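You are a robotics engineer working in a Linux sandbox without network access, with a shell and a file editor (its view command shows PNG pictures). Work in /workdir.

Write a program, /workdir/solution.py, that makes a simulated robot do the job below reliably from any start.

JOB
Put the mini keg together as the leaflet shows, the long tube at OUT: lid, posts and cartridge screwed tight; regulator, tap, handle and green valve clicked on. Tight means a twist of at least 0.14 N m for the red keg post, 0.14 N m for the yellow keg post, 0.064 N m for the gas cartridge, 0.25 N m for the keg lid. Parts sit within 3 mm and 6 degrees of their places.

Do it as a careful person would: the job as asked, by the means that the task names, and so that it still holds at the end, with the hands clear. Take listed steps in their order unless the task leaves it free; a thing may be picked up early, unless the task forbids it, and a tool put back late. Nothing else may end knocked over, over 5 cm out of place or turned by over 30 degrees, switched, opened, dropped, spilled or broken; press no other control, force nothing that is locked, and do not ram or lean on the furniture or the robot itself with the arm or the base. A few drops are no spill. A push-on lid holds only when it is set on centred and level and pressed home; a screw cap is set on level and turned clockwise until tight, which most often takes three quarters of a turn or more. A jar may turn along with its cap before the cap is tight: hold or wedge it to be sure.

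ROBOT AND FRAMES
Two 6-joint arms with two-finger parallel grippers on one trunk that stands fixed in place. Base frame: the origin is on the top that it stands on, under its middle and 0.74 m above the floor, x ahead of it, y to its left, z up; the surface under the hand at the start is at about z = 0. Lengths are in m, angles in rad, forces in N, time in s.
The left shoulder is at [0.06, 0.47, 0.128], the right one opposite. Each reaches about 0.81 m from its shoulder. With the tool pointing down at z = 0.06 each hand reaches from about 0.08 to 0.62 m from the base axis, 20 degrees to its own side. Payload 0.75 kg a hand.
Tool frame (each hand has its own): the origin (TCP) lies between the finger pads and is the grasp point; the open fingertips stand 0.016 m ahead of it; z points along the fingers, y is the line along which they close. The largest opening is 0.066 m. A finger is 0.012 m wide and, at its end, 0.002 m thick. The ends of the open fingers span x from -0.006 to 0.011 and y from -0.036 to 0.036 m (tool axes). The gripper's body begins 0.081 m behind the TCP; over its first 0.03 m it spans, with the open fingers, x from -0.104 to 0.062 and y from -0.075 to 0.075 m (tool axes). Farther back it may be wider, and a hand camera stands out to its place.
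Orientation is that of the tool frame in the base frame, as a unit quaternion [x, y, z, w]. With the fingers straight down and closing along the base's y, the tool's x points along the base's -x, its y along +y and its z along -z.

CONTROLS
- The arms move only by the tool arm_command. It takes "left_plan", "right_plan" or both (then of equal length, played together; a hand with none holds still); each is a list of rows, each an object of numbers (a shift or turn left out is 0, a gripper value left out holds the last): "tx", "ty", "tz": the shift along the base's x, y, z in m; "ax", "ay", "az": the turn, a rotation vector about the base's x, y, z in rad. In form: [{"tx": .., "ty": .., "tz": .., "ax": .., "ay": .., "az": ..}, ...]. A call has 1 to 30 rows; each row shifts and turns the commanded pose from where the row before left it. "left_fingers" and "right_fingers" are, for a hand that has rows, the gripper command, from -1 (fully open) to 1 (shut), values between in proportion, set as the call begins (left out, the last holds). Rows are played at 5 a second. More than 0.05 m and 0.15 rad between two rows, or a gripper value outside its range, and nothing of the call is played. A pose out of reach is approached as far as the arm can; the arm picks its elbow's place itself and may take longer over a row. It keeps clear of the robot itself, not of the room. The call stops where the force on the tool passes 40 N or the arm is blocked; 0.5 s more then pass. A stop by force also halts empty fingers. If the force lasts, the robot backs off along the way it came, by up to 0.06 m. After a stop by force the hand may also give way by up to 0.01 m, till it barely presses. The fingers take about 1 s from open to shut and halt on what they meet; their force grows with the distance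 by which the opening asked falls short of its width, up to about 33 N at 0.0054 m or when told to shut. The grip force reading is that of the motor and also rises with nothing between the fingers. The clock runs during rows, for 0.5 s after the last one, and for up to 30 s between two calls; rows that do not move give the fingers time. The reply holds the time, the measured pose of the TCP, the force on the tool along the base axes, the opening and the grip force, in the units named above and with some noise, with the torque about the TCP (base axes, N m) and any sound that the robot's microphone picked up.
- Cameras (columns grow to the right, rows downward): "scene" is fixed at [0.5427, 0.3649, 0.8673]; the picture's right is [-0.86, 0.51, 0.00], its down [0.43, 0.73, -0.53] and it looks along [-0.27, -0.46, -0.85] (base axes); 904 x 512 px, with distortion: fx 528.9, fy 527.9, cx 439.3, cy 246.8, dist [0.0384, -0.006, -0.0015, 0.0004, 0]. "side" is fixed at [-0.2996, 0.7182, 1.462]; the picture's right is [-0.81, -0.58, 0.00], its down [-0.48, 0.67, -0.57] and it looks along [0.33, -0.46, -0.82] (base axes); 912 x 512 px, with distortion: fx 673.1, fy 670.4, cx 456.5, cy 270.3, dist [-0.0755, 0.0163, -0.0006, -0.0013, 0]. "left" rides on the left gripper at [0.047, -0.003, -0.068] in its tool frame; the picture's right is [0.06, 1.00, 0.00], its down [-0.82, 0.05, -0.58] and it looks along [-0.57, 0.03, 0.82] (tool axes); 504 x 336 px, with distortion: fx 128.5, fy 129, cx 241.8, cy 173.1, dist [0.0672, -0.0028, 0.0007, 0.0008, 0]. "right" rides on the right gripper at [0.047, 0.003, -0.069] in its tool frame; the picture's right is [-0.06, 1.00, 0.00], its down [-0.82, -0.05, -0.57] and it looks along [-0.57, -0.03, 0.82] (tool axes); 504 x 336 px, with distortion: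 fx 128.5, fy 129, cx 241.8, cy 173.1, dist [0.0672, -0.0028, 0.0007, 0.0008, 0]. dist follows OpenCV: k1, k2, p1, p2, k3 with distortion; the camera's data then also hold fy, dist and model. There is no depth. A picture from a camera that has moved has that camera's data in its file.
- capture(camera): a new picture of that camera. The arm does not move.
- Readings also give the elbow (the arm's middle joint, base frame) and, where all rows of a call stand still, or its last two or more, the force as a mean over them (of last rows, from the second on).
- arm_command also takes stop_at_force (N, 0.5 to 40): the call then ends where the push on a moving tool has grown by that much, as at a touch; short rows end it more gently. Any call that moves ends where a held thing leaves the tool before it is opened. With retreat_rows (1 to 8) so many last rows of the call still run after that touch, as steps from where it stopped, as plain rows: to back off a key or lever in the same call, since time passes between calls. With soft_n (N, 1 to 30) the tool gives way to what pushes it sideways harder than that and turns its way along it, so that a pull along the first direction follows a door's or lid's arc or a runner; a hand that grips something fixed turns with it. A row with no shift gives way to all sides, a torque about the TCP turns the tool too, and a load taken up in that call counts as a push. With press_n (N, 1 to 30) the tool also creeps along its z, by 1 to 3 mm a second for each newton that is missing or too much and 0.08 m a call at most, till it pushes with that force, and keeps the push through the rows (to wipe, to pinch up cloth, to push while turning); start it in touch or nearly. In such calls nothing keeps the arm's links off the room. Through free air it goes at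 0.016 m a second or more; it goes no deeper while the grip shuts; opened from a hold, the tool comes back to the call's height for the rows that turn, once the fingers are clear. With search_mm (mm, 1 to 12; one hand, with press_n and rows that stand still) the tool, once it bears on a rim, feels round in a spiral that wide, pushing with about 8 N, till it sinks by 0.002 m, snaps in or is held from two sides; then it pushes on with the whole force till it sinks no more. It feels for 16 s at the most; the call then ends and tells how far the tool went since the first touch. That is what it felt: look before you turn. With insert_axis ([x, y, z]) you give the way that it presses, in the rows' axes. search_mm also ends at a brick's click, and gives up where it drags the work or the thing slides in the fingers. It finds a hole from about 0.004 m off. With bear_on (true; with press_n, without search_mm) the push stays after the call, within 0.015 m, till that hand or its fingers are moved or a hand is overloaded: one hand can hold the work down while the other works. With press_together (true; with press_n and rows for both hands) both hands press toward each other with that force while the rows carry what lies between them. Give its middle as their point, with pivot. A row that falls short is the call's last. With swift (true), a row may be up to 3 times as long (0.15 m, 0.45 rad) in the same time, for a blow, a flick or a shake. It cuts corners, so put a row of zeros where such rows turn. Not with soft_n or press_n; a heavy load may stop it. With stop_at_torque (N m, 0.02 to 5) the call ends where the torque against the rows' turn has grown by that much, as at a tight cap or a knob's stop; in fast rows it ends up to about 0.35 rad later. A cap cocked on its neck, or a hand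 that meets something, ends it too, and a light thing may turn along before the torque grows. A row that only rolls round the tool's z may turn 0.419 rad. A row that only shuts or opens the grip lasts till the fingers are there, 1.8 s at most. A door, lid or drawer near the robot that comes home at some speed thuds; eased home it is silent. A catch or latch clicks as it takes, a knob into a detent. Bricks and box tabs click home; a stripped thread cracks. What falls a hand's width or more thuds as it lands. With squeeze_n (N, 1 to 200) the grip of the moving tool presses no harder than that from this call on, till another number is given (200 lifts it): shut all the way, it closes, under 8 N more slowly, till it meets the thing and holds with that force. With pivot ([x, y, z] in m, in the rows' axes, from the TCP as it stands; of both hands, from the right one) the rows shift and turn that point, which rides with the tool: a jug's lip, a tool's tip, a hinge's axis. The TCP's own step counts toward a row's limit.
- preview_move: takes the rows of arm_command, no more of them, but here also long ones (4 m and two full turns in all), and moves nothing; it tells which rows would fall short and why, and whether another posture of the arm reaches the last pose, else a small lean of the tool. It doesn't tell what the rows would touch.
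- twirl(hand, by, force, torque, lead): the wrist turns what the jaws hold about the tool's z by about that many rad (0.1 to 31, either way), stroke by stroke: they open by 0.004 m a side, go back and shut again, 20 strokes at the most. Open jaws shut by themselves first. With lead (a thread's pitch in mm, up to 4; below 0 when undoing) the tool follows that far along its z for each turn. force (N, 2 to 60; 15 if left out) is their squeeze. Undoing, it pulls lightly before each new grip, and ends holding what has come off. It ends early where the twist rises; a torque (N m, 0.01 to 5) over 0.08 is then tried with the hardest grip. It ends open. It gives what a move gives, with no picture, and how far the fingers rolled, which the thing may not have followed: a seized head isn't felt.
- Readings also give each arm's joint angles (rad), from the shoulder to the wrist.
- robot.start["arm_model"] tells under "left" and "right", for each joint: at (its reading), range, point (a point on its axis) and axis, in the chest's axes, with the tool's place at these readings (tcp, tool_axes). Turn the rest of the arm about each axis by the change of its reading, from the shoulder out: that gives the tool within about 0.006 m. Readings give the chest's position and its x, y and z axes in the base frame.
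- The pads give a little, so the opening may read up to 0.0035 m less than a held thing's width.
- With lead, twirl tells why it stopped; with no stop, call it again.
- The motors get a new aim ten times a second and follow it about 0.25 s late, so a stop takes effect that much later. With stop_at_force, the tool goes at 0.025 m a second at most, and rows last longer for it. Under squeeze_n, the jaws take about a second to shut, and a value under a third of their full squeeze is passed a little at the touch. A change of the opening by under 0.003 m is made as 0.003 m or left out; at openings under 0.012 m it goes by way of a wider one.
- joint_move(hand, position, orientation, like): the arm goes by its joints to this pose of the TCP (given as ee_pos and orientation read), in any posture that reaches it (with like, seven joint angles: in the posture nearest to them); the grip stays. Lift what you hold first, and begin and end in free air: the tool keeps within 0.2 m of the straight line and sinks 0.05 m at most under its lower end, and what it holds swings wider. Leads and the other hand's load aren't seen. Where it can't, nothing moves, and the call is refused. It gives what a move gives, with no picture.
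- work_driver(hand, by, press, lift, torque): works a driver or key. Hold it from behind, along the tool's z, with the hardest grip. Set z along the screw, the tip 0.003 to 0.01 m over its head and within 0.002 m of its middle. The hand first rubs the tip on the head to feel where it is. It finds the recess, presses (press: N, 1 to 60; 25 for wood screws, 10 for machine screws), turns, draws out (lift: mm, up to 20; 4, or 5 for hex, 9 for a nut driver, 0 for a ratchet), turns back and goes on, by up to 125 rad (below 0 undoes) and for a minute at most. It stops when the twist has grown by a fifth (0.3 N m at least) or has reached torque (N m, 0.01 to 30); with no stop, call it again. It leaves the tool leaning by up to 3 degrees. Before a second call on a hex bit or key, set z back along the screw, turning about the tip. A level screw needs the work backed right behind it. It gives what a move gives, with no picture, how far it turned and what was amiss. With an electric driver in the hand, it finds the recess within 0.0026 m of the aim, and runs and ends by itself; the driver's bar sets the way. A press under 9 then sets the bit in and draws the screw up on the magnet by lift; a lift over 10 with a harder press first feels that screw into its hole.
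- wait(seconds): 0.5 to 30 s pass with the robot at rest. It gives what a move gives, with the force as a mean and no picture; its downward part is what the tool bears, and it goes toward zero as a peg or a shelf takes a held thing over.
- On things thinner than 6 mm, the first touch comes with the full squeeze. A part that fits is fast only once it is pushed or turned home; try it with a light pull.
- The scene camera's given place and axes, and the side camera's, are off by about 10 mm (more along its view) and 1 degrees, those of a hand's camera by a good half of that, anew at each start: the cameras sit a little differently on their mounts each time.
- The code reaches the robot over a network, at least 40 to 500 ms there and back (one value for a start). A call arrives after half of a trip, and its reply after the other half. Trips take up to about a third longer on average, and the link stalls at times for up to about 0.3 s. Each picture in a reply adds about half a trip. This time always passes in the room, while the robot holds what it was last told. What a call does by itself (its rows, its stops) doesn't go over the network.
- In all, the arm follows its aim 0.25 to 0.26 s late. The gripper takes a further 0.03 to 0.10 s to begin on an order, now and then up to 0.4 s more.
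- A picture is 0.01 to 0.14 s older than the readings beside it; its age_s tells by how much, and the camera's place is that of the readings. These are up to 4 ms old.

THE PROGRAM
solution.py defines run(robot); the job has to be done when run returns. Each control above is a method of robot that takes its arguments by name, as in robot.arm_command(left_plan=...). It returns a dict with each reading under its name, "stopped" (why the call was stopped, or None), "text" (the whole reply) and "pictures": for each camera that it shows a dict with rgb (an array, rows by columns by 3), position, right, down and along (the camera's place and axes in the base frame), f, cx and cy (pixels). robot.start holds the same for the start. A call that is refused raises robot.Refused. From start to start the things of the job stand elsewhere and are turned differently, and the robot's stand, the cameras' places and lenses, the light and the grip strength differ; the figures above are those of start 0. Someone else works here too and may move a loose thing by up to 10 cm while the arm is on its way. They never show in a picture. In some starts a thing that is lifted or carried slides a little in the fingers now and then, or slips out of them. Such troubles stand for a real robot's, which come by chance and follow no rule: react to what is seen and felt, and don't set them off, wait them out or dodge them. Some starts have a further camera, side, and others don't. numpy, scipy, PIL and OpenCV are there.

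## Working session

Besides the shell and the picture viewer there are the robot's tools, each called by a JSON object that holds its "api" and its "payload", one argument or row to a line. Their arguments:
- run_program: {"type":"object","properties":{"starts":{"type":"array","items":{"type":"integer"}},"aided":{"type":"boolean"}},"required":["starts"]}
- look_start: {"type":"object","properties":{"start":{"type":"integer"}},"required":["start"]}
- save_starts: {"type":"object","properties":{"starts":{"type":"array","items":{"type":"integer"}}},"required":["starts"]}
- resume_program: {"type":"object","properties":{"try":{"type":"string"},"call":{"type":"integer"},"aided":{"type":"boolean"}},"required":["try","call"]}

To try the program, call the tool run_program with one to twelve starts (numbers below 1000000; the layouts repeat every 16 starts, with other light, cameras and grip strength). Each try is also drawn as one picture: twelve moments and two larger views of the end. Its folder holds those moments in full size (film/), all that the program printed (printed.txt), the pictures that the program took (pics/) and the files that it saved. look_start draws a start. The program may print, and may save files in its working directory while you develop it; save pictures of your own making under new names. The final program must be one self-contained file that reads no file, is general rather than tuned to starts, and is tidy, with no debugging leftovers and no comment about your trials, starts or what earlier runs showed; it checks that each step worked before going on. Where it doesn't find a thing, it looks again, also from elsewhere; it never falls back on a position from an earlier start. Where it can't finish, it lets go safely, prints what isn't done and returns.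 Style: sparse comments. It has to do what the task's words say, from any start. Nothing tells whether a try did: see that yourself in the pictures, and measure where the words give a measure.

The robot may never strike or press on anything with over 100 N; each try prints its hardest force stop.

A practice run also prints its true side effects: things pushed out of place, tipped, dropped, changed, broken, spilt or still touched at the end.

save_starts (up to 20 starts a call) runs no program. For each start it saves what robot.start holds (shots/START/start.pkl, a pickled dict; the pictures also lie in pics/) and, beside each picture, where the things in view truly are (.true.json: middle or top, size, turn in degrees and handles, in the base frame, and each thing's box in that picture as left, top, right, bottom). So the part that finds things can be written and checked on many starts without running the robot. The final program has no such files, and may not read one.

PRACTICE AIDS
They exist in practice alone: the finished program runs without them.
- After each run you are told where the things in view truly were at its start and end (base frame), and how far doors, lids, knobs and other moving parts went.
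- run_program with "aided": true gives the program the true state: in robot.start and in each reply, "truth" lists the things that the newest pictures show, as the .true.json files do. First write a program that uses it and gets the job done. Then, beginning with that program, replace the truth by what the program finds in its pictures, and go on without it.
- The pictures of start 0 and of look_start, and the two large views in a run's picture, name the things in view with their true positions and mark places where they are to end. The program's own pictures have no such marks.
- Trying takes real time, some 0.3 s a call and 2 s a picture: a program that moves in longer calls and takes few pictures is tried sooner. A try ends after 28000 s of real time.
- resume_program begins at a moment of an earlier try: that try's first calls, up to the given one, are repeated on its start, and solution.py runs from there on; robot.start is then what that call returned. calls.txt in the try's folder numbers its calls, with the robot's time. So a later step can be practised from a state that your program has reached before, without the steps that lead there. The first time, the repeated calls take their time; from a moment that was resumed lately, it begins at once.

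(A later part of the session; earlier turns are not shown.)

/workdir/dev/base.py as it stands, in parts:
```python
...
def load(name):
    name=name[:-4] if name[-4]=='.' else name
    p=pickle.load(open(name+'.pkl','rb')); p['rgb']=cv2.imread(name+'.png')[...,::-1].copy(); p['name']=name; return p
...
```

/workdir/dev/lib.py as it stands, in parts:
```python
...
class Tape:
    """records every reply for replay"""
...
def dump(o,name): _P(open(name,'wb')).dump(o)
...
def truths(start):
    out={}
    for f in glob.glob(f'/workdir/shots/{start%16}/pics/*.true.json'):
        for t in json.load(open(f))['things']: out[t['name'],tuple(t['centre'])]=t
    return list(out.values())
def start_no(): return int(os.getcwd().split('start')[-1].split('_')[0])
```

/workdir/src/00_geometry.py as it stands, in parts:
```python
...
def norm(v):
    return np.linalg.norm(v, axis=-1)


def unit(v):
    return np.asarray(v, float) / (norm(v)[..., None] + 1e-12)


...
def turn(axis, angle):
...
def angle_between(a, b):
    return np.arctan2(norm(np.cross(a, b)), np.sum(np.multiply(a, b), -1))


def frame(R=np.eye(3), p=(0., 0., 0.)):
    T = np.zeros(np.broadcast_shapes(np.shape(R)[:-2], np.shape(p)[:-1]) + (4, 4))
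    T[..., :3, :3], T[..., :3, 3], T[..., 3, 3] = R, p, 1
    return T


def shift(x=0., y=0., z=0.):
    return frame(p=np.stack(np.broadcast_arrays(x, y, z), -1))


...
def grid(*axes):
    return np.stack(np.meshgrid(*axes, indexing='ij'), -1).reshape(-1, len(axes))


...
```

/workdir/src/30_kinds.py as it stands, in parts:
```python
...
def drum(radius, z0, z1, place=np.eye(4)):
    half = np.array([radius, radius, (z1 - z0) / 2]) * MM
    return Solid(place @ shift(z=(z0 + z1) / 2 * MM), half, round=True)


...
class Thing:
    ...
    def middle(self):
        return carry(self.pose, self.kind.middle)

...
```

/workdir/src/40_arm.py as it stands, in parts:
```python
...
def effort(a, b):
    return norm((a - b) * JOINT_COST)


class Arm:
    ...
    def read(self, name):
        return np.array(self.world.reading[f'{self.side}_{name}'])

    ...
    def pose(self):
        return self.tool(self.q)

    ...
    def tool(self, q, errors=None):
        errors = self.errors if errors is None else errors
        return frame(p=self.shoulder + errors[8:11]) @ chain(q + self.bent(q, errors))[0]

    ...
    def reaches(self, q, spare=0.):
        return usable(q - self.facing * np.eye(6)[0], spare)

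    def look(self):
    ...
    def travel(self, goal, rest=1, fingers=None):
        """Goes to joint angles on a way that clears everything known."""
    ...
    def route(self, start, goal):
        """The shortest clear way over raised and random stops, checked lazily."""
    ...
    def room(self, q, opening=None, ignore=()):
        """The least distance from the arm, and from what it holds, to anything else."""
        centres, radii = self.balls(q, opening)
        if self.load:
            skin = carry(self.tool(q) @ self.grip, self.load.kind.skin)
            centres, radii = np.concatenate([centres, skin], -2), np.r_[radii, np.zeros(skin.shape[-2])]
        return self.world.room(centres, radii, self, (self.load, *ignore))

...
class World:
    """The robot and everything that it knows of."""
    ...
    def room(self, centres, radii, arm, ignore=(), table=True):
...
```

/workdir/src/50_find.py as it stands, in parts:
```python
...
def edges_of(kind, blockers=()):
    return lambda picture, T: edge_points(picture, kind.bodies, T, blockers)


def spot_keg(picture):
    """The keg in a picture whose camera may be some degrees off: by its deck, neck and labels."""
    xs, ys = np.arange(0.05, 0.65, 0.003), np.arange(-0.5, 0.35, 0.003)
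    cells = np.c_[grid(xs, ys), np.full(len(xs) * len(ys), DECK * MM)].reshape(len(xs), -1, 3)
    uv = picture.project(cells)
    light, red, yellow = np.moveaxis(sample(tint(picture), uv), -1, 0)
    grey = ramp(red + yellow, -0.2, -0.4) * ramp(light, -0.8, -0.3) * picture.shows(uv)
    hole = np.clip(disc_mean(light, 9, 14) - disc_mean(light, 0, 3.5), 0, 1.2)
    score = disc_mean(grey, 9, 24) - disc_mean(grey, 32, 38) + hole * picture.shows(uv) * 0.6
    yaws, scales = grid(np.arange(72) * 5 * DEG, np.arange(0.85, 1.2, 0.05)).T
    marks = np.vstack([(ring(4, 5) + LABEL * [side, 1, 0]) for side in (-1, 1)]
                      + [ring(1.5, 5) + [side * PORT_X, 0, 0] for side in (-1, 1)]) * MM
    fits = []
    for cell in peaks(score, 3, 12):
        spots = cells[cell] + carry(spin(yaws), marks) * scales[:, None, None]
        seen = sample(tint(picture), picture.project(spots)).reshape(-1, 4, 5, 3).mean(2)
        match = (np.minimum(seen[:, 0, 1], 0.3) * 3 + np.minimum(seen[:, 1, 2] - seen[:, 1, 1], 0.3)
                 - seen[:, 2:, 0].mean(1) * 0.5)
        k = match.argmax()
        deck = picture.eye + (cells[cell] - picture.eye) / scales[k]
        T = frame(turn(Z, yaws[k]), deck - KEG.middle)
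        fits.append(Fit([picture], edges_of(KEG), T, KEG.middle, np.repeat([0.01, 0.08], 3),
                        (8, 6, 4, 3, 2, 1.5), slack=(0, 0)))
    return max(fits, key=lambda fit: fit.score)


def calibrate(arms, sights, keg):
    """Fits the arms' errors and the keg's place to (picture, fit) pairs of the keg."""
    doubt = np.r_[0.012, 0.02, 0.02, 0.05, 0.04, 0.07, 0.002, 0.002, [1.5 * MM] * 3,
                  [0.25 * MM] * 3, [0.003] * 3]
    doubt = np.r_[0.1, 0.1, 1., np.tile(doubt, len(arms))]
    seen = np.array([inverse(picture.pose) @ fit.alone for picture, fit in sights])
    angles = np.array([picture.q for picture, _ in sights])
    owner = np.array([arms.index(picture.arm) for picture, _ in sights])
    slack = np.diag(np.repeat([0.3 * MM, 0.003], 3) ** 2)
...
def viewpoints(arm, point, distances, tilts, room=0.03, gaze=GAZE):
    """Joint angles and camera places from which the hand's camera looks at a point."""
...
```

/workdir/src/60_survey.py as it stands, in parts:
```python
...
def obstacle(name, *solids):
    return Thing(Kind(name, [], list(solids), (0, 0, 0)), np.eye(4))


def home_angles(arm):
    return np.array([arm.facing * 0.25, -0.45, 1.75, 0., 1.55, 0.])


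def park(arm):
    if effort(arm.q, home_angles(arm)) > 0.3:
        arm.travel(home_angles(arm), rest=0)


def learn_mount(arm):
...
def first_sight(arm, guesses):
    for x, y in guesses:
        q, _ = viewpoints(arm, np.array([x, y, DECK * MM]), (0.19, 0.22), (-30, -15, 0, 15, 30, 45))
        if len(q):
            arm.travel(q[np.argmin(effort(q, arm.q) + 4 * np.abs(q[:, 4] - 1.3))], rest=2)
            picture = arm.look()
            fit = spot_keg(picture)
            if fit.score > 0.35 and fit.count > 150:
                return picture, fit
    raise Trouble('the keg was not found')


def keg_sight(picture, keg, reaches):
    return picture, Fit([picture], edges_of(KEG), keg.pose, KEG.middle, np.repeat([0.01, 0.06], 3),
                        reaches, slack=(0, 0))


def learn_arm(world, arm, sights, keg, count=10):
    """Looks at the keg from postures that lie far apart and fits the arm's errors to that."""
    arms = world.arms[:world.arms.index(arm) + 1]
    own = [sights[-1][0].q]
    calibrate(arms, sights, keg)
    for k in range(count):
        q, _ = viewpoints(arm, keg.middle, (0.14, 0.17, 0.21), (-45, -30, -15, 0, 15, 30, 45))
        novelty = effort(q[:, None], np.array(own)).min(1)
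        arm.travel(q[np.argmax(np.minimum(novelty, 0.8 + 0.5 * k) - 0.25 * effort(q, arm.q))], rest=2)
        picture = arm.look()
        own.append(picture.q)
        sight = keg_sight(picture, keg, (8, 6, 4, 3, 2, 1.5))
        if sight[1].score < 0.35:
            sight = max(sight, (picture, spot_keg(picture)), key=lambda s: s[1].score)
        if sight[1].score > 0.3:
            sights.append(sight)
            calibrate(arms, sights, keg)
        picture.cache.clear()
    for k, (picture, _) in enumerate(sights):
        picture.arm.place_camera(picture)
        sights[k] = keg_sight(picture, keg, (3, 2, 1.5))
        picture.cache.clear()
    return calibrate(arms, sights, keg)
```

View /workdir/tmp/a.png

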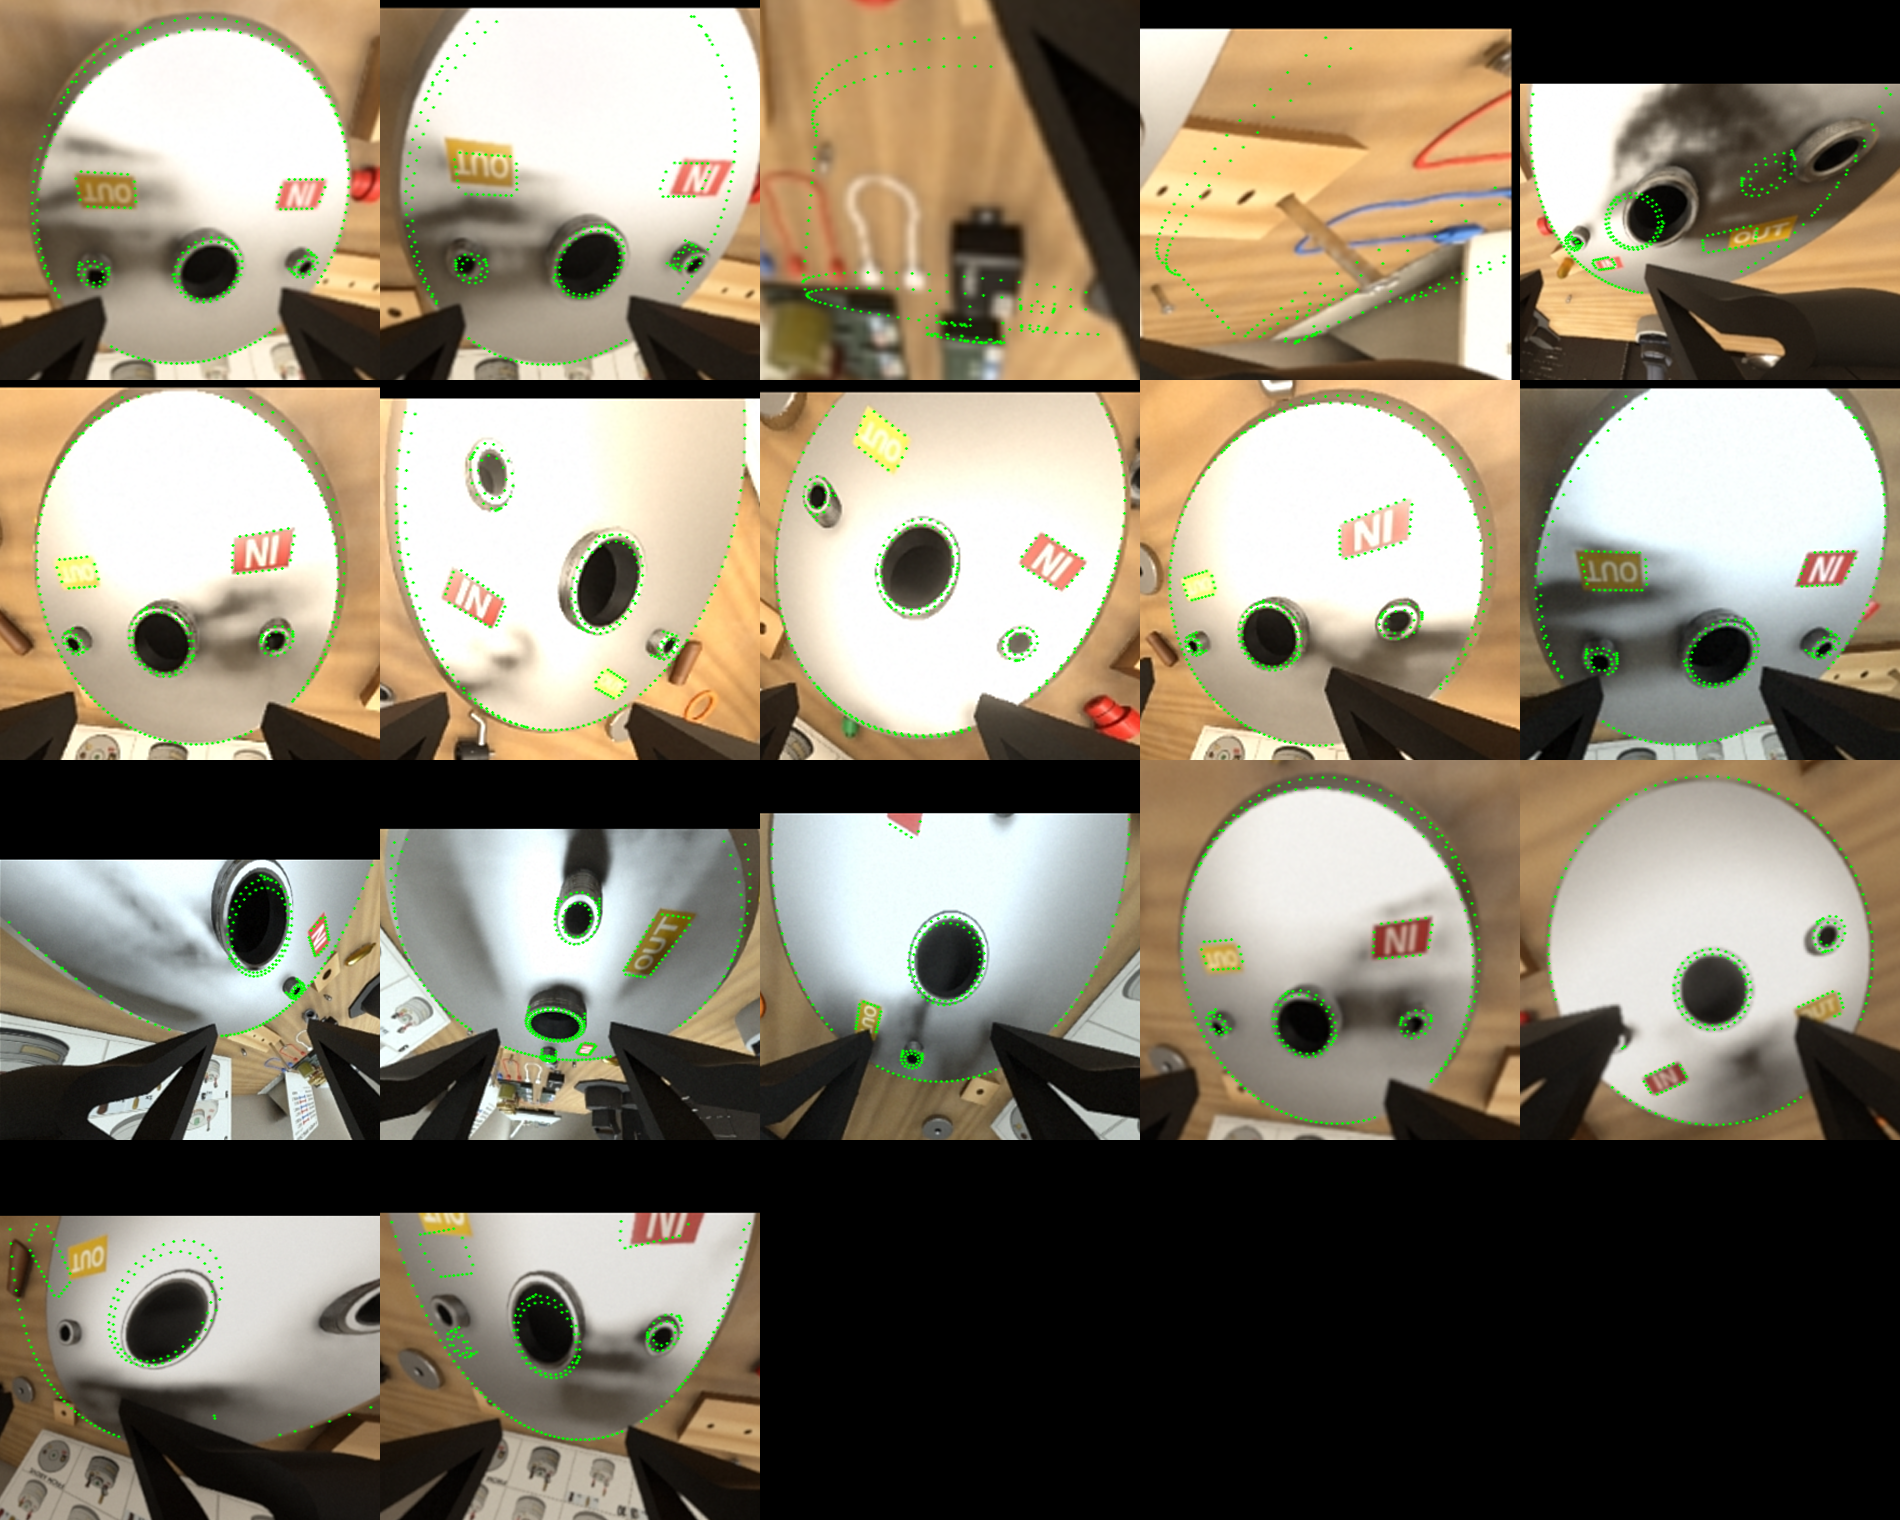

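```bash
cd /workdir && python - <<'E'
s=open('src/50_find.py').read()
a=s.index("        k = match.argmax()"); b=s.index("def calibrate")
s=s[:a]+'''        k = match.argmax()
        for scale, yaw in grid(scales[k] * np.array([0.94, 1, 1.06]), yaws[k] + np.array([-3, 3]) * DEG):
            deck = picture.eye + (cells[cell] - picture.eye) / scale
            fits.append(fit_keg(picture, frame(turn(Z, yaw), deck - KEG.middle), (8, 6, 4, 3, 2)))
    best = max(fits, key=lambda fit: fit.score)
    return max([fit_keg(picture, best.pose, (reach, 3, 2, 1.5)) for reach in (3, 6, 9)],
               key=lambda fit: fit.score)


'''+s[b:]
s=s.replace('''def spot_keg''','''def fit_keg(picture, T, reaches):
    return Fit([picture], edges_of(KEG), T, KEG.middle, np.repeat([0.01, 0.06], 3), reaches, slack=(0, 0))


def spot_keg''')
open('src/50_find.py','w').write(s)
s=open('src/60_survey.py').read()
a=s.index("def keg_sight"); b=s.index("def learn_arm")
s=s[:a]+s[b:]
s=s.replace('''        sight = keg_sight(picture, keg, (8, 6, 4, 3, 2, 1.5))
        if sight[1].score < 0.35:
            sight = max(sight, (picture, spot_keg(picture)), key=lambda s: s[1].score)
        if sight[1].score > 0.3:
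            sights.append(sight)
''','''        fits = [fit_keg(picture, keg.pose, r) for r in ((8, 6, 4, 3, 2, 1.5), (4, 3, 2, 1.5))]
        fit = max(fits + [spot_keg(picture)] if k < 4 else fits, key=lambda fit: fit.score)
        if fit.score > 0.3:
            sights.append((picture, fit))
''').replace("sights[k] = keg_sight(picture, keg, (3, 2, 1.5))","sights[k] = picture, fit_keg(picture, keg.pose, (3, 2, 1.5))")
s+='''

def flat_pose(T):
    return frame(turn(Z, np.arctan2(T[1, 0], T[0, 0])), T[:3, 3] * [1, 1, 0])


def get_ready(world):
    unknown = obstacle('unseen', box((0, -700, 0), (700, 700, 140)), box((480, -700, 0), (700, 700, 300)))
    world.things.append(unknown)
    for arm in world.arms:
        learn_mount(arm)
    park(world.arms[1])
    sights, keg = [], None
    for arm in world.arms:
        guesses = [keg.middle[:2]] * 2 if keg else [(0.3, -0.1), (0.3, -0.3), (0.3, 0.05)]
        sights.append(first_sight(arm, guesses))
        if keg is None:
            keg = Thing(KEG, flat_pose(sights[0][1].pose))
            world.things.append(keg)
        miss = learn_arm(world, arm, sights, keg)
        print(arm.side, miss.round(1), arm.errors * 1e3, [round(f.score, 2) for _, f in sights])
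        park(arm)
    return keg, sights, unknown
'''
open('src/60_survey.py','w').write(s)
E
cat > solution.py <<'E'
import sys; sys.path.insert(0,'/workdir/dev')
from lib import *
def run(robot):
    robot=Tape(robot); w=World(robot); t0=time.process_time()
    keg,sights,unknown=get_ready(w)
    print('keg',keg.pose[:2,3],w.reading['clock'],time.process_time()-t0,time.time()-robot.t0)
    for a in w.arms: print(a.sag*1e3,a.friction*1e3)
    tr=[t for t in truths(start_no()) if abs(t['centre'][1])<.6 and t['centre'][1]<.33 and t['name']!='mini keg']
    pics=[]; close=[]
    for arm in w.arms:
        pts=[(.15,-.3),(.33,-.45),(.5,-.45),(.48,-.22),(.3,-.25),(.15,-.08)] if arm.side=='right' else [(.17,.22),(.33,.25),(.5,.22),(.48,.03),(.3,.1),(.15,.03)]
        for x,y in pts:
            q,e=viewpoints(arm,np.array([x,y,0]),(.28,.31),(-30,-15,0,15,30))
            if not len(q): print('no view',x,y); continue
            k=np.argmin(effort(q,arm.q)*.02+norm(e[:,:2]-[x,y])); arm.travel(q[k],rest=2); pics.append(arm.look())
        park(arm)
    w.things.remove(unknown); w.things.append(obstacle('leaflet',box((490,-330,0),(700,230,300)),box((100,330,0),(700,700,130)),box((330,0,0),(480,260,30))))
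    for t in tr:
        c=np.array(t['centre'])*1e3; w.things.append(obstacle(t['name'],drum(np.linalg.norm(t['size'])*500 if t['tilt']>30 else np.hypot(*t['size'][:2])*500,0,t['foot_top_z'][1]*1e3,shift(*c[:2]*MM))))
    for arm in w.arms:
        mine=[t for t in tr if (t['centre'][1]>-.03)==(arm.side=='left') and 'block' not in t['name']]
        for t in sorted(mine,key=lambda t:np.arctan2(t['centre'][1]-arm.shoulder[1],t['centre'][0])):
            c=np.array(t['centre']); c[2]=max(c[2],t['foot_top_z'][1]-.025); seen=[]
            q,e=viewpoints(arm,c,(.11,.14,.18),(-45,-30,-15,0,15,30,45),room=.015,gaze=unit(np.array([-.35,0,1])))
            for k in range(3 if len(q) else 0):
                nov=np.min([angle_between(e-c,s-c) for s in seen],0) if seen else -angle_between(e-c,UP)
                j=np.argmax(np.minimum(nov,.9)-.12*effort(q,arm.q)-8*norm(e-c)); seen.append(e[j])
                try: arm.travel(q[j],rest=2)
                except Trouble as err: print(t['name'],err); continue
                p=arm.look(); p.subject=t; close.append(p)
        park(arm)
    print(w.reading['clock'],time.process_time()-t0,time.time()-robot.t0)
    for a in w.arms: print(a.sag*1e3,a.friction*1e3)
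    dump(dict(w=w,keg=keg,sights=sights,pics=pics,close=close),'state.pkl')
E
cat > dev/fake.py <<'E'
"""a kinematic stand-in that shows the start pictures: only to shake out coding errors"""
from lib import *
E
python - <<'E'
import sys; sys.path.insert(0,'dev')
from lib import *
class R: start=pickle.load(open('shots/0/start.pkl','rb'))
w=World(R()); a=w.arms[0]; t=time.time()
print(a.q,a.room(a.q),w.arms[1].q,w.arms[1].room(w.arms[1].q),a.reaches(home_angles(a)),a.tool(home_angles(a))[:3,3],w.arms[1].tool(home_angles(w.arms[1]))[:3,3])
w.things.append(obstacle('unseen', box((0, -700, 0), (700, 700, 140)), box((480, -700, 0), (700, 700, 300))))
b=w.arms[1]; print(b.route(b.q,home_angles(b)),time.time()-t)
q,e=viewpoints(a,np.array([.3,-.1,.114]),(.19,.22),(-30,-15,0,15,30,45)); print(len(q),time.time()-t)
q,e=viewpoints(b,np.array([.416,-.153,.114]),(.19,.22),(-30,-15,0,15,30,45)); print(len(q),time.time()-t)
E
```

```text
[ 0.6541 -0.1148  1.5809 -0.002   1.6888  0.649 ] 0.1 [-1.0905  0.5461  0.73    0.0002  1.8829 -1.086 ] 0.08771646366551822 True [ 0.3255 -0.4231  0.313 ] [0.3255 0.4231 0.313 ]
[[-1.0905  0.5461  0.73    0.0002  1.8829 -1.086 ]
 [-0.175  -0.45    1.75    0.      1.55    0.    ]] 0.010889530181884766
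26 0.03758645057678223
4 0.041161537170410156
```

```bash
cd /workdir && rm dev/fake.py && sed -i 's/(0.19, 0.22), (-30, -15, 0, 15, 30, 45))/(0.19, 0.22), range(-60, 31, 15))/; s/(0.14, 0.17, 0.21), (-45, -30, -15, 0, 15, 30, 45))/(0.14, 0.17, 0.21), range(-75, 46, 15))/' src/60_survey.py && grep -n "range(-" src/60_survey.py
```

```text
30:        q, _ = viewpoints(arm, np.array([x, y, DECK * MM]), (0.19, 0.22), range(-60, 31, 15))
46:        q, _ = viewpoints(arm, keg.middle, (0.14, 0.17, 0.21), range(-75, 46, 15))
```

{"api": "run_program", "payload": {
  "starts": [1,4,7,11]
}}

```text
start 1: the program ran to its end; ended at 376 s after 162 calls; force stops 0; side effects: none; picture: runs/009_start1/film.png
truly, at the start (base frame, m): mini keg middle [0.416, -0.153, 0.063], turned -97.0 degrees; short dip tube middle [0.435, 0.191, 0.018], turned 60.0 degrees; long dip tube middle [0.456, 0.121, 0.057], turned -88.0 degrees; poppet valve middle [0.391, 0.016, 0.013], turned 36.0 degrees; poppet valve middle [0.236, -0.015, 0.013], turned -91.0 degrees; lid gasket middle [0.25, -0.453, 0.003], turned 2.0 degrees; keg lid middle [0.427, -0.377, 0.007], turned -68.0 degrees; relief valve middle [0.236, -0.357, 0.009], turned 27.0 degrees; red keg post middle [0.332, 0.032, 0.013], turned -79.0 degrees; yellow keg post middle [0.264, -0.262, 0.013], turned 52.0 degrees; gas regulator middle [0.144, -0.169, 0.014], turned 154.0 degrees; tap coupler middle [0.487, -0.521, 0.01], turned 20.0 degrees; tap handle middle [0.267, -0.125, 0.011], turned -136.0 degrees; gas cartridge middle [0.325, 0.113, 0.036], turned -60.0 degrees; pear brew jar middle [0.482, 0.482, 0.061], turned -90.0 degrees; berry brew jar middle [0.482, 0.6, 0.061], turned -90.0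 degrees
truly, at the end (base frame, m): mini keg middle [0.416, -0.153, 0.063], turned -97.0 degrees; short dip tube middle [0.435, 0.191, 0.018], turned 60.0 degrees; long dip tube middle [0.456, 0.121, 0.057], turned -88.0 degrees; poppet valve middle [0.391, 0.016, 0.013], turned 36.0 degrees; poppet valve middle [0.236, -0.015, 0.013], turned -91.0 degrees; lid gasket middle [0.25, -0.453, 0.003], turned 2.0 degrees; keg lid middle [0.427, -0.377, 0.007], turned -68.0 degrees; relief valve middle [0.236, -0.357, 0.009], turned 27.0 degrees; red keg post middle [0.332, 0.032, 0.013], turned -79.0 degrees; yellow keg post middle [0.264, -0.262, 0.013], turned 52.0 degrees; gas regulator middle [0.144, -0.169, 0.014], turned 154.0 degrees; tap coupler middle [0.487, -0.521, 0.01], turned 20.0 degrees; tap handle middle [0.267, -0.125, 0.011], turned -136.0 degrees; gas cartridge middle [0.325, 0.113, 0.036], turned -60.0 degrees; pear brew jar middle [0.482, 0.482, 0.061], turned -90.0 degrees; white plug middle [0.359, 0.381, 0.006], turned 180.0 degrees
right [2.2 6.6 2.7 2.5 1.7 1.8 1.6 1.2 2.7 1.3 1.5] [-0.1016 -8.1687 -2.6776 22.3371 -3.4837 83.077  -0.0213 -0.455   0.0001  0.     -1.7945  0.6978  0.2064  0.1662 -1.8163  0.9702  0.0634] [np.float64(0.62), np.float64(0.57), np.float64(0.55), np.float64(0.67), np.float64(0.55), np.float64(0.78), np.float64(0.61), np.float64(0.74), np.float64(0.68), np.float64(0.61), np.float64(0.6)]
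left [2.1 6.8 2.8 2.6 1.8 1.8 1.7 1.2 2.7 1.2 1.5 2.4 2.3 2.  2.1 1.  0.7 0.5 0.4 1.2 0.5 1.5] [-0.7903 -1.3052 -1.7539  0.447   6.429  32.4961 -0.1412 -0.2812 -0.0267  1.1489 -3.0896  0.3477  0.3226  0.1487 -2.4114 -2.8675 -0.0797] [np.float64(0.61), np.float64(0.57), np.float64(0.55), np.float64(0.67), np.float64(0.55), np.float64(0.78), np.float64(0.61), np.float64(0.74), np.float64(0.68), np.float64(0.61), np.float64(0.6), np.float64(0.49), np.float64(0.55), np.float64(0.53), np.float64(0.54), np.float64(0.54), np.float64(0.54), np.float64(0.53), np.float64(0.53), np.float64(0.54), np.float64(0.53), np.float64(0.53)]
keg [ 0.4138 -0.1517] 98.3 8.593216259 100.12099432945251
[-1.0994 -2.3112 -1.9226 -0.7551 -0.4509 -1.7032] [2.6745 1.3909 1.4488 3.1992 2.7558 3.5815]
[ 0.3796 -2.3806 -1.7425  0.8332 -1.6608  0.1655] [2.4363 1.3692 1.4396 3.3668 3.9149 3.2284]
375.8 11.945493312 340.9936475753784
[-3.2912 -2.2485 -2.3334 -0.9804  1.5857 -3.5591] [1.2005 1.5764 1.4781 4.8317 2.9729 1.0097]
[ 1.139  -2.2801 -1.4278 -0.106  -2.4202 -1.3101] [2.1886 1.5415 1.6475 4.736  4.9138 2.2645]

start 4: the program ran to its end; ended at 379 s after 152 calls; force stops 0; side effects: none; picture: runs/009_start4/film.png
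truly, at the start (base frame, m): mini keg middle [0.275, -0.119, 0.063], turned -89.0 degrees; short dip tube middle [0.265, 0.059, 0.018], turned 92.0 degrees; long dip tube middle [0.422, 0.062, 0.057], turned -95.0 degrees; poppet valve middle [0.348, 0.068, 0.013], turned 28.0 degrees; poppet valve middle [0.355, -0.274, 0.013], turned 34.0 degrees; lid gasket middle [0.419, -0.117, 0.003], turned -6.0 degrees; keg lid middle [0.276, -0.36, 0.007], turned 94.0 degrees; relief valve middle [0.471, -0.145, 0.009], turned -13.0 degrees; red keg post middle [0.287, 0.012, 0.017], turned -78.0 degrees; yellow keg post middle [0.129, -0.141, 0.013], turned -153.0 degrees; gas regulator middle [0.537, 0.115, 0.014], turned -112.0 degrees; tap coupler middle [0.173, -0.357, 0.01], turned -161.0 degrees; tap handle middle [0.296, -0.453, 0.011], turned 177.0 degrees; gas cartridge middle [0.128, -0.037, 0.009], turned 179.0 degrees; pear brew jar middle [0.432, 0.532, 0.061], turned -90.0 degrees; red plug middle [0.381, 0.431, 0.007], turned -180.0 degrees
truly, at the end (base frame, m): mini keg middle [0.275, -0.119, 0.063], turned -89.0 degrees; short dip tube middle [0.265, 0.059, 0.018], turned 92.0 degrees; long dip tube middle [0.422, 0.062, 0.057], turned -95.0 degrees; poppet valve middle [0.348, 0.068, 0.013], turned 28.0 degrees; poppet valve middle [0.355, -0.274, 0.013], turned 34.0 degrees; lid gasket middle [0.419, -0.117, 0.003], turned -6.0 degrees; keg lid middle [0.276, -0.36, 0.007], turned 94.0 degrees; relief valve middle [0.471, -0.145, 0.009], turned -13.0 degrees; red keg post middle [0.287, 0.012, 0.017], turned -78.0 degrees; yellow keg post middle [0.129, -0.141, 0.013], turned -153.0 degrees; gas regulator middle [0.537, 0.115, 0.014], turned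 -112.0 degrees; tap coupler middle [0.173, -0.357, 0.01], turned -161.0 degrees; tap handle middle [0.296, -0.453, 0.011], turned 177.0 degrees; gas cartridge middle [0.128, -0.037, 0.009], turned 179.0 degrees; white plug middle [0.309, 0.431, 0.006], turned 180.0 degrees; white plug middle [0.349, 0.431, 0.006], turned -180.0 degrees
right [2.9 3.4 3.2 3.1 2.6 3.3 2.3 3.7 3.  1.7 2.5] [ -0.1508 -10.2635  13.1935   6.6532  34.2796  22.3774   0.6458  -3.7466   0.0001   0.      -0.5459   0.2654   0.3916   0.5718  -4.7203  -4.2877  -0.1281] [np.float64(0.57), np.float64(0.6), np.float64(0.57), np.float64(0.61), np.float64(0.6), np.float64(0.57), np.float64(0.43), np.float64(0.6), np.float64(0.56), np.float64(0.5), np.float64(0.57)]
left [2.9 3.4 3.2 3.  2.6 3.3 2.5 3.7 3.1 1.7 2.5 2.8 1.6 5.6 2.1 2.4 3.2 2.5 1.  2.  0.7 1.6] [-16.6363  -8.7925   3.6971  27.5254  10.3309 -41.255    0.2126  -0.6774  -0.2972  -0.3863  -1.5484  -0.1216   0.4944   0.2888  -3.6303  -7.1639  -0.2894] [np.float64(0.57), np.float64(0.6), np.float64(0.57), np.float64(0.61), np.float64(0.61), np.float64(0.56), np.float64(0.44), np.float64(0.6), np.float64(0.56), np.float64(0.5), np.float64(0.57), np.float64(0.58), np.float64(0.57), np.float64(0.52), np.float64(0.67), np.float64(0.51), np.float64(0.42), np.float64(0.65), np.float64(0.59), np.float64(0.56), np.float64(0.59), np.float64(0.56)]
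keg [ 0.2692 -0.1191] 124.5 8.566948663 128.30014991760254
[ 1.215  -2.5822 -1.7661 -0.175   0.0165  1.3362] [2.1001 1.7994 1.8264 3.6755 2.7707 2.2739]
[ 0.272  -2.0785 -2.2703 -1.0239 -0.1884  1.14  ] [2.5667 1.5213 1.5909 3.804  2.2507 2.8669]
lid gasket no clear way
lid gasket no clear way
gas cartridge no clear way
long dip tube no clear way
long dip tube no clear way
379.4 18.307839517 351.254522562027
[ 0.7304 -3.1174 -0.6336  1.4438 -2.9837  3.7035] [1.0417 2.1945 2.4541 3.2331 5.3954 2.7227]
[ 0.3453 -2.3028 -1.1069 -0.4908 -3.5282  1.2834] [2.7237 1.4187 1.9276 5.049  2.7418 4.0101]

start 7: the program ran to its end; ended at 403 s after 159 calls; force stops 0; side effects: none; picture: runs/009_start7/film.png
truly, at the start (base frame, m): mini keg middle [0.274, -0.083, 0.063], turned -166.0 degrees; short dip tube middle [0.278, 0.226, 0.018], turned -1.0 degrees; long dip tube middle [0.408, 0.211, 0.057], turned -87.0 degrees; poppet valve middle [0.43, 0.24, 0.013], turned -162.0 degrees; poppet valve middle [0.428, -0.24, 0.013], turned 77.0 degrees; lid gasket middle [0.109, -0.243, 0.003], turned 162.0 degrees; keg lid middle [0.228, -0.303, 0.007], turned -94.0 degrees; relief valve middle [0.457, -0.106, 0.009], turned -90.0 degrees; red keg post middle [0.298, 0.09, 0.013], turned 16.0 degrees; yellow keg post middle [0.129, -0.066, 0.013], turned -179.0 degrees; gas regulator middle [0.143, 0.264, 0.014], turned -63.0 degrees; tap coupler middle [0.301, -0.416, 0.01], turned -17.0 degrees; tap handle middle [0.342, -0.303, 0.011], turned 130.0 degrees; gas cartridge middle [0.163, 0.066, 0.009], turned 168.0 degrees; cartridge block middle [0.218, 0.15, 0.015], turned -90.0 degrees; tube block middle [0.412, 0.157, 0.011], turned -87.0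 degrees
truly, at the end (base frame, m): mini keg middle [0.274, -0.083, 0.063], turned -166.0 degrees; short dip tube middle [0.278, 0.226, 0.018], turned -1.0 degrees; long dip tube middle [0.408, 0.211, 0.057], turned -87.0 degrees; poppet valve middle [0.43, 0.24, 0.013], turned -162.0 degrees; poppet valve middle [0.428, -0.24, 0.013], turned 77.0 degrees; lid gasket middle [0.109, -0.243, 0.003], turned 162.0 degrees; keg lid middle [0.228, -0.303, 0.007], turned -94.0 degrees; relief valve middle [0.457, -0.106, 0.009], turned -90.0 degrees; red keg post middle [0.298, 0.09, 0.013], turned 16.0 degrees; yellow keg post middle [0.129, -0.066, 0.013], turned -179.0 degrees; gas regulator middle [0.143, 0.264, 0.014], turned -63.0 degrees; tap coupler middle [0.301, -0.416, 0.01], turned -17.0 degrees; tap handle middle [0.342, -0.303, 0.011], turned 130.0 degrees; gas cartridge middle [0.163, 0.066, 0.009], turned 168.0 degrees; white lead middle [0.329, 0.384, 0.003]; white plug middle [0.309, 0.481, 0.006], turned -180.0 degrees
right [2.9 3.7 1.9 1.  1.  1.8 1.4 2.3 8.9 3.  2.6] [ -0.0184   0.1363  -7.6034  24.214  -12.4079   6.6949  -0.3321  -1.637   -0.       0.0001  -1.7169   0.6659  -0.1188   0.3336   0.6419  -2.8575   0.0636] [np.float64(0.53), np.float64(0.62), np.float64(0.73), np.float64(0.68), np.float64(0.59), np.float64(0.51), np.float64(0.61), np.float64(0.75), np.float64(0.49), np.float64(0.58), np.float64(0.59)]
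left [2.8 4.  1.5 1.3 1.6 1.3 1.  2.5 2.  2.9 2.3 2.6 2.  1.6 1.8 1.2 1.3 2.5 1.4 1.2 4.3 1.7] [ 14.7127  -4.0632   6.3554 -33.6044   6.5043 -10.105   -0.2729  -0.7389   0.2933   1.4417  -0.7954   0.0877   0.2429   0.1558   0.2062  -5.9066  -0.1235] [np.float64(0.53), np.float64(0.61), np.float64(0.73), np.float64(0.68), np.float64(0.59), np.float64(0.51), np.float64(0.61), np.float64(0.75), np.float64(0.52), np.float64(0.58), np.float64(0.59), np.float64(0.54), np.float64(0.55), np.float64(0.57), np.float64(0.54), np.float64(0.7), np.float64(0.53), np.float64(0.55), np.float64(0.63), np.float64(0.69), np.float64(0.46), np.float64(0.55)]
keg [ 0.2733 -0.0814] 125.1 8.516791042000001 124.82636952400208
[ 0.1471 -2.4621 -1.5223  0.3871 -0.1202  0.9976] [3.5986 1.5997 1.3116 4.102  2.766  3.6542]
[ 0.3951 -2.0041 -2.5951 -0.7107  1.4294  1.0722] [2.0794 1.5248 1.5853 3.0819 2.9628 2.7702]
relief valve no clear way
poppet valve no clear way
poppet valve no clear way
403.3 17.071801351 364.3527338504791
[ 0.673  -2.3574 -0.9579  0.4751 -1.1683 -1.028 ] [2.5663 1.4946 1.8202 4.8878 3.3271 1.5912]
[-1.8237 -1.5917 -3.056  -1.0573 -0.4099  0.8448] [1.6585 1.7003 1.3296 4.0026 2.3679 3.679 ]

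start 11: the program ran to its end; ended at 425 s after 162 calls; force stops 0; side effects: none; picture: runs/009_start11/film.png
truly, at the start (base frame, m): mini keg middle [0.241, -0.024, 0.063], turned -88.0 degrees; short dip tube middle [0.437, 0.281, 0.018], turned -116.0 degrees; long dip tube middle [0.425, 0.147, 0.057], turned -82.0 degrees; poppet valve middle [0.221, 0.209, 0.013], turned -86.0 degrees; poppet valve middle [0.205, -0.158, 0.013], turned -30.0 degrees; lid gasket middle [0.473, -0.394, 0.003], turned 156.0 degrees; keg lid middle [0.316, -0.223, 0.007], turned 72.0 degrees; relief valve middle [0.46, -0.277, 0.009], turned 141.0 degrees; red keg post middle [0.281, 0.166, 0.013], turned 104.0 degrees; yellow keg post middle [0.338, -0.153, 0.017], turned -104.0 degrees; gas regulator middle [0.406, 0.22, 0.014], turned 36.0 degrees; tap coupler middle [0.108, -0.259, 0.01], turned 141.0 degrees; tap handle middle [0.444, -0.136, 0.011], turned 176.0 degrees; gas cartridge middle [0.179, 0.153, 0.036], turned -101.0 degrees; tube block middle [0.432, 0.094, 0.011], turned -82.0 degrees; valve block middle [0.428, -0.2, 0.008], turned -90.0 degrees
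truly, at the end (base frame, m): mini keg middle [0.241, -0.024, 0.063], turned -88.0 degrees; short dip tube middle [0.437, 0.281, 0.018], turned -116.0 degrees; long dip tube middle [0.425, 0.147, 0.057], turned -82.0 degrees; poppet valve middle [0.221, 0.209, 0.013], turned -86.0 degrees; poppet valve middle [0.205, -0.158, 0.013], turned -30.0 degrees; lid gasket middle [0.473, -0.394, 0.003], turned 156.0 degrees; keg lid middle [0.316, -0.223, 0.007], turned 72.0 degrees; relief valve middle [0.46, -0.277, 0.009], turned 141.0 degrees; red keg post middle [0.281, 0.166, 0.013], turned 104.0 degrees; yellow keg post middle [0.338, -0.153, 0.017], turned -104.0 degrees; gas regulator middle [0.406, 0.22, 0.014], turned 36.0 degrees; tap coupler middle [0.108, -0.259, 0.01], turned 141.0 degrees; tap handle middle [0.444, -0.136, 0.011], turned 176.0 degrees; gas cartridge middle [0.179, 0.153, 0.036], turned -101.0 degrees; white lead middle [0.329, 0.384, 0.003]; white plug middle [0.309, 0.481, 0.006], turned 180.0 degrees
right [4.1 1.9 2.3 1.3 0.8 2.2 2.8 3.6 2.2 1.7 1.9] [-0.1934 -6.1154 -0.5545 18.5209 -3.4942 21.8979  0.3585 -0.8034 -0.      0.0001  1.0891 -0.8907  0.0225  0.3439  0.6728 -8.5416  0.0305] [np.float64(0.53), np.float64(0.58), np.float64(0.71), np.float64(0.71), np.float64(0.66), np.float64(0.61), np.float64(0.56), np.float64(0.43), np.float64(0.67), np.float64(0.58), np.float64(0.57)]
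left [4.  1.9 2.3 1.3 0.9 2.2 2.7 2.1 2.2 1.6 1.8 1.6 1.8 1.4 2.4 2.  2.8 1.9 2.5 2.  1.7 2.2] [ 13.7439  -1.667    7.372  -13.7926   8.056   -0.3203  -0.151    0.0096   0.2036  -0.202   -0.5544  -0.2668  -0.346    0.0508   1.6294  -1.5474   0.1489] [np.float64(0.53), np.float64(0.58), np.float64(0.71), np.float64(0.71), np.float64(0.66), np.float64(0.61), np.float64(0.55), np.float64(0.48), np.float64(0.67), np.float64(0.58), np.float64(0.57), np.float64(0.62), np.float64(0.71), np.float64(0.79), np.float64(0.71), np.float64(0.6), np.float64(0.6), np.float64(0.6), np.float64(0.59), np.float64(0.6), np.float64(0.77), np.float64(0.74)]
keg [ 0.2425 -0.0234] 117.1 8.527210357000001 119.09504675865173
[ 0.1022 -2.4848 -1.8812  0.1633 -0.8153  0.3852] [2.1698 1.6792 1.5035 2.9042 2.1653 3.3222]
[ 0.6159 -2.3761 -1.3539 -0.7302 -2.0081  0.4638] [1.9268 1.4413 1.2948 3.0583 2.3261 3.1371]
relief valve no clear way
gas cartridge no clear way
gas cartridge no clear way
long dip tube no clear way
short dip tube no clear way
424.9 19.686424715999998 384.2240240573883
[ 0.9513 -2.3587 -1.7895 -0.3146  1.4085  2.1115] [1.3582 1.8047 1.7164 3.0191 1.224  2.9825]
[-1.1477 -2.4393 -0.5757 -0.3329 -4.1178 -1.5201] [1.6282 1.5201 1.5349 3.4511 3.7804 3.1007]
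```

```bash
cd /workdir; ls; ls src dev runs; wc -l src/*.py dev/*.py solution.py
```

```text
dev
pics
runs
shots
solution.py
src
start0
tmp
dev:
__pycache__
base.py
exp1.py
kin.py
lathe.py
lib.py
vis.py

runs:
002_start1
003_start1
004_start1
005_start1
006_start0
006_start8
007_start8
008_start0
009_start1
009_start11
009_start4
009_start7

src:
00_geometry.py
10_vision.py
20_hand.py
30_kinds.py
40_arm.py
50_find.py
60_survey.py
  106 src/00_geometry.py
  239 src/10_vision.py
  119 src/20_hand.py
   62 src/30_kinds.py
  313 src/40_arm.py
  123 src/50_find.py
   84 src/60_survey.py
   61 dev/base.py
   23 dev/exp1.py
   34 dev/kin.py
  138 dev/lathe.py
   87 dev/lib.py
   41 dev/vis.py
   34 solution.py
 1464 total
```

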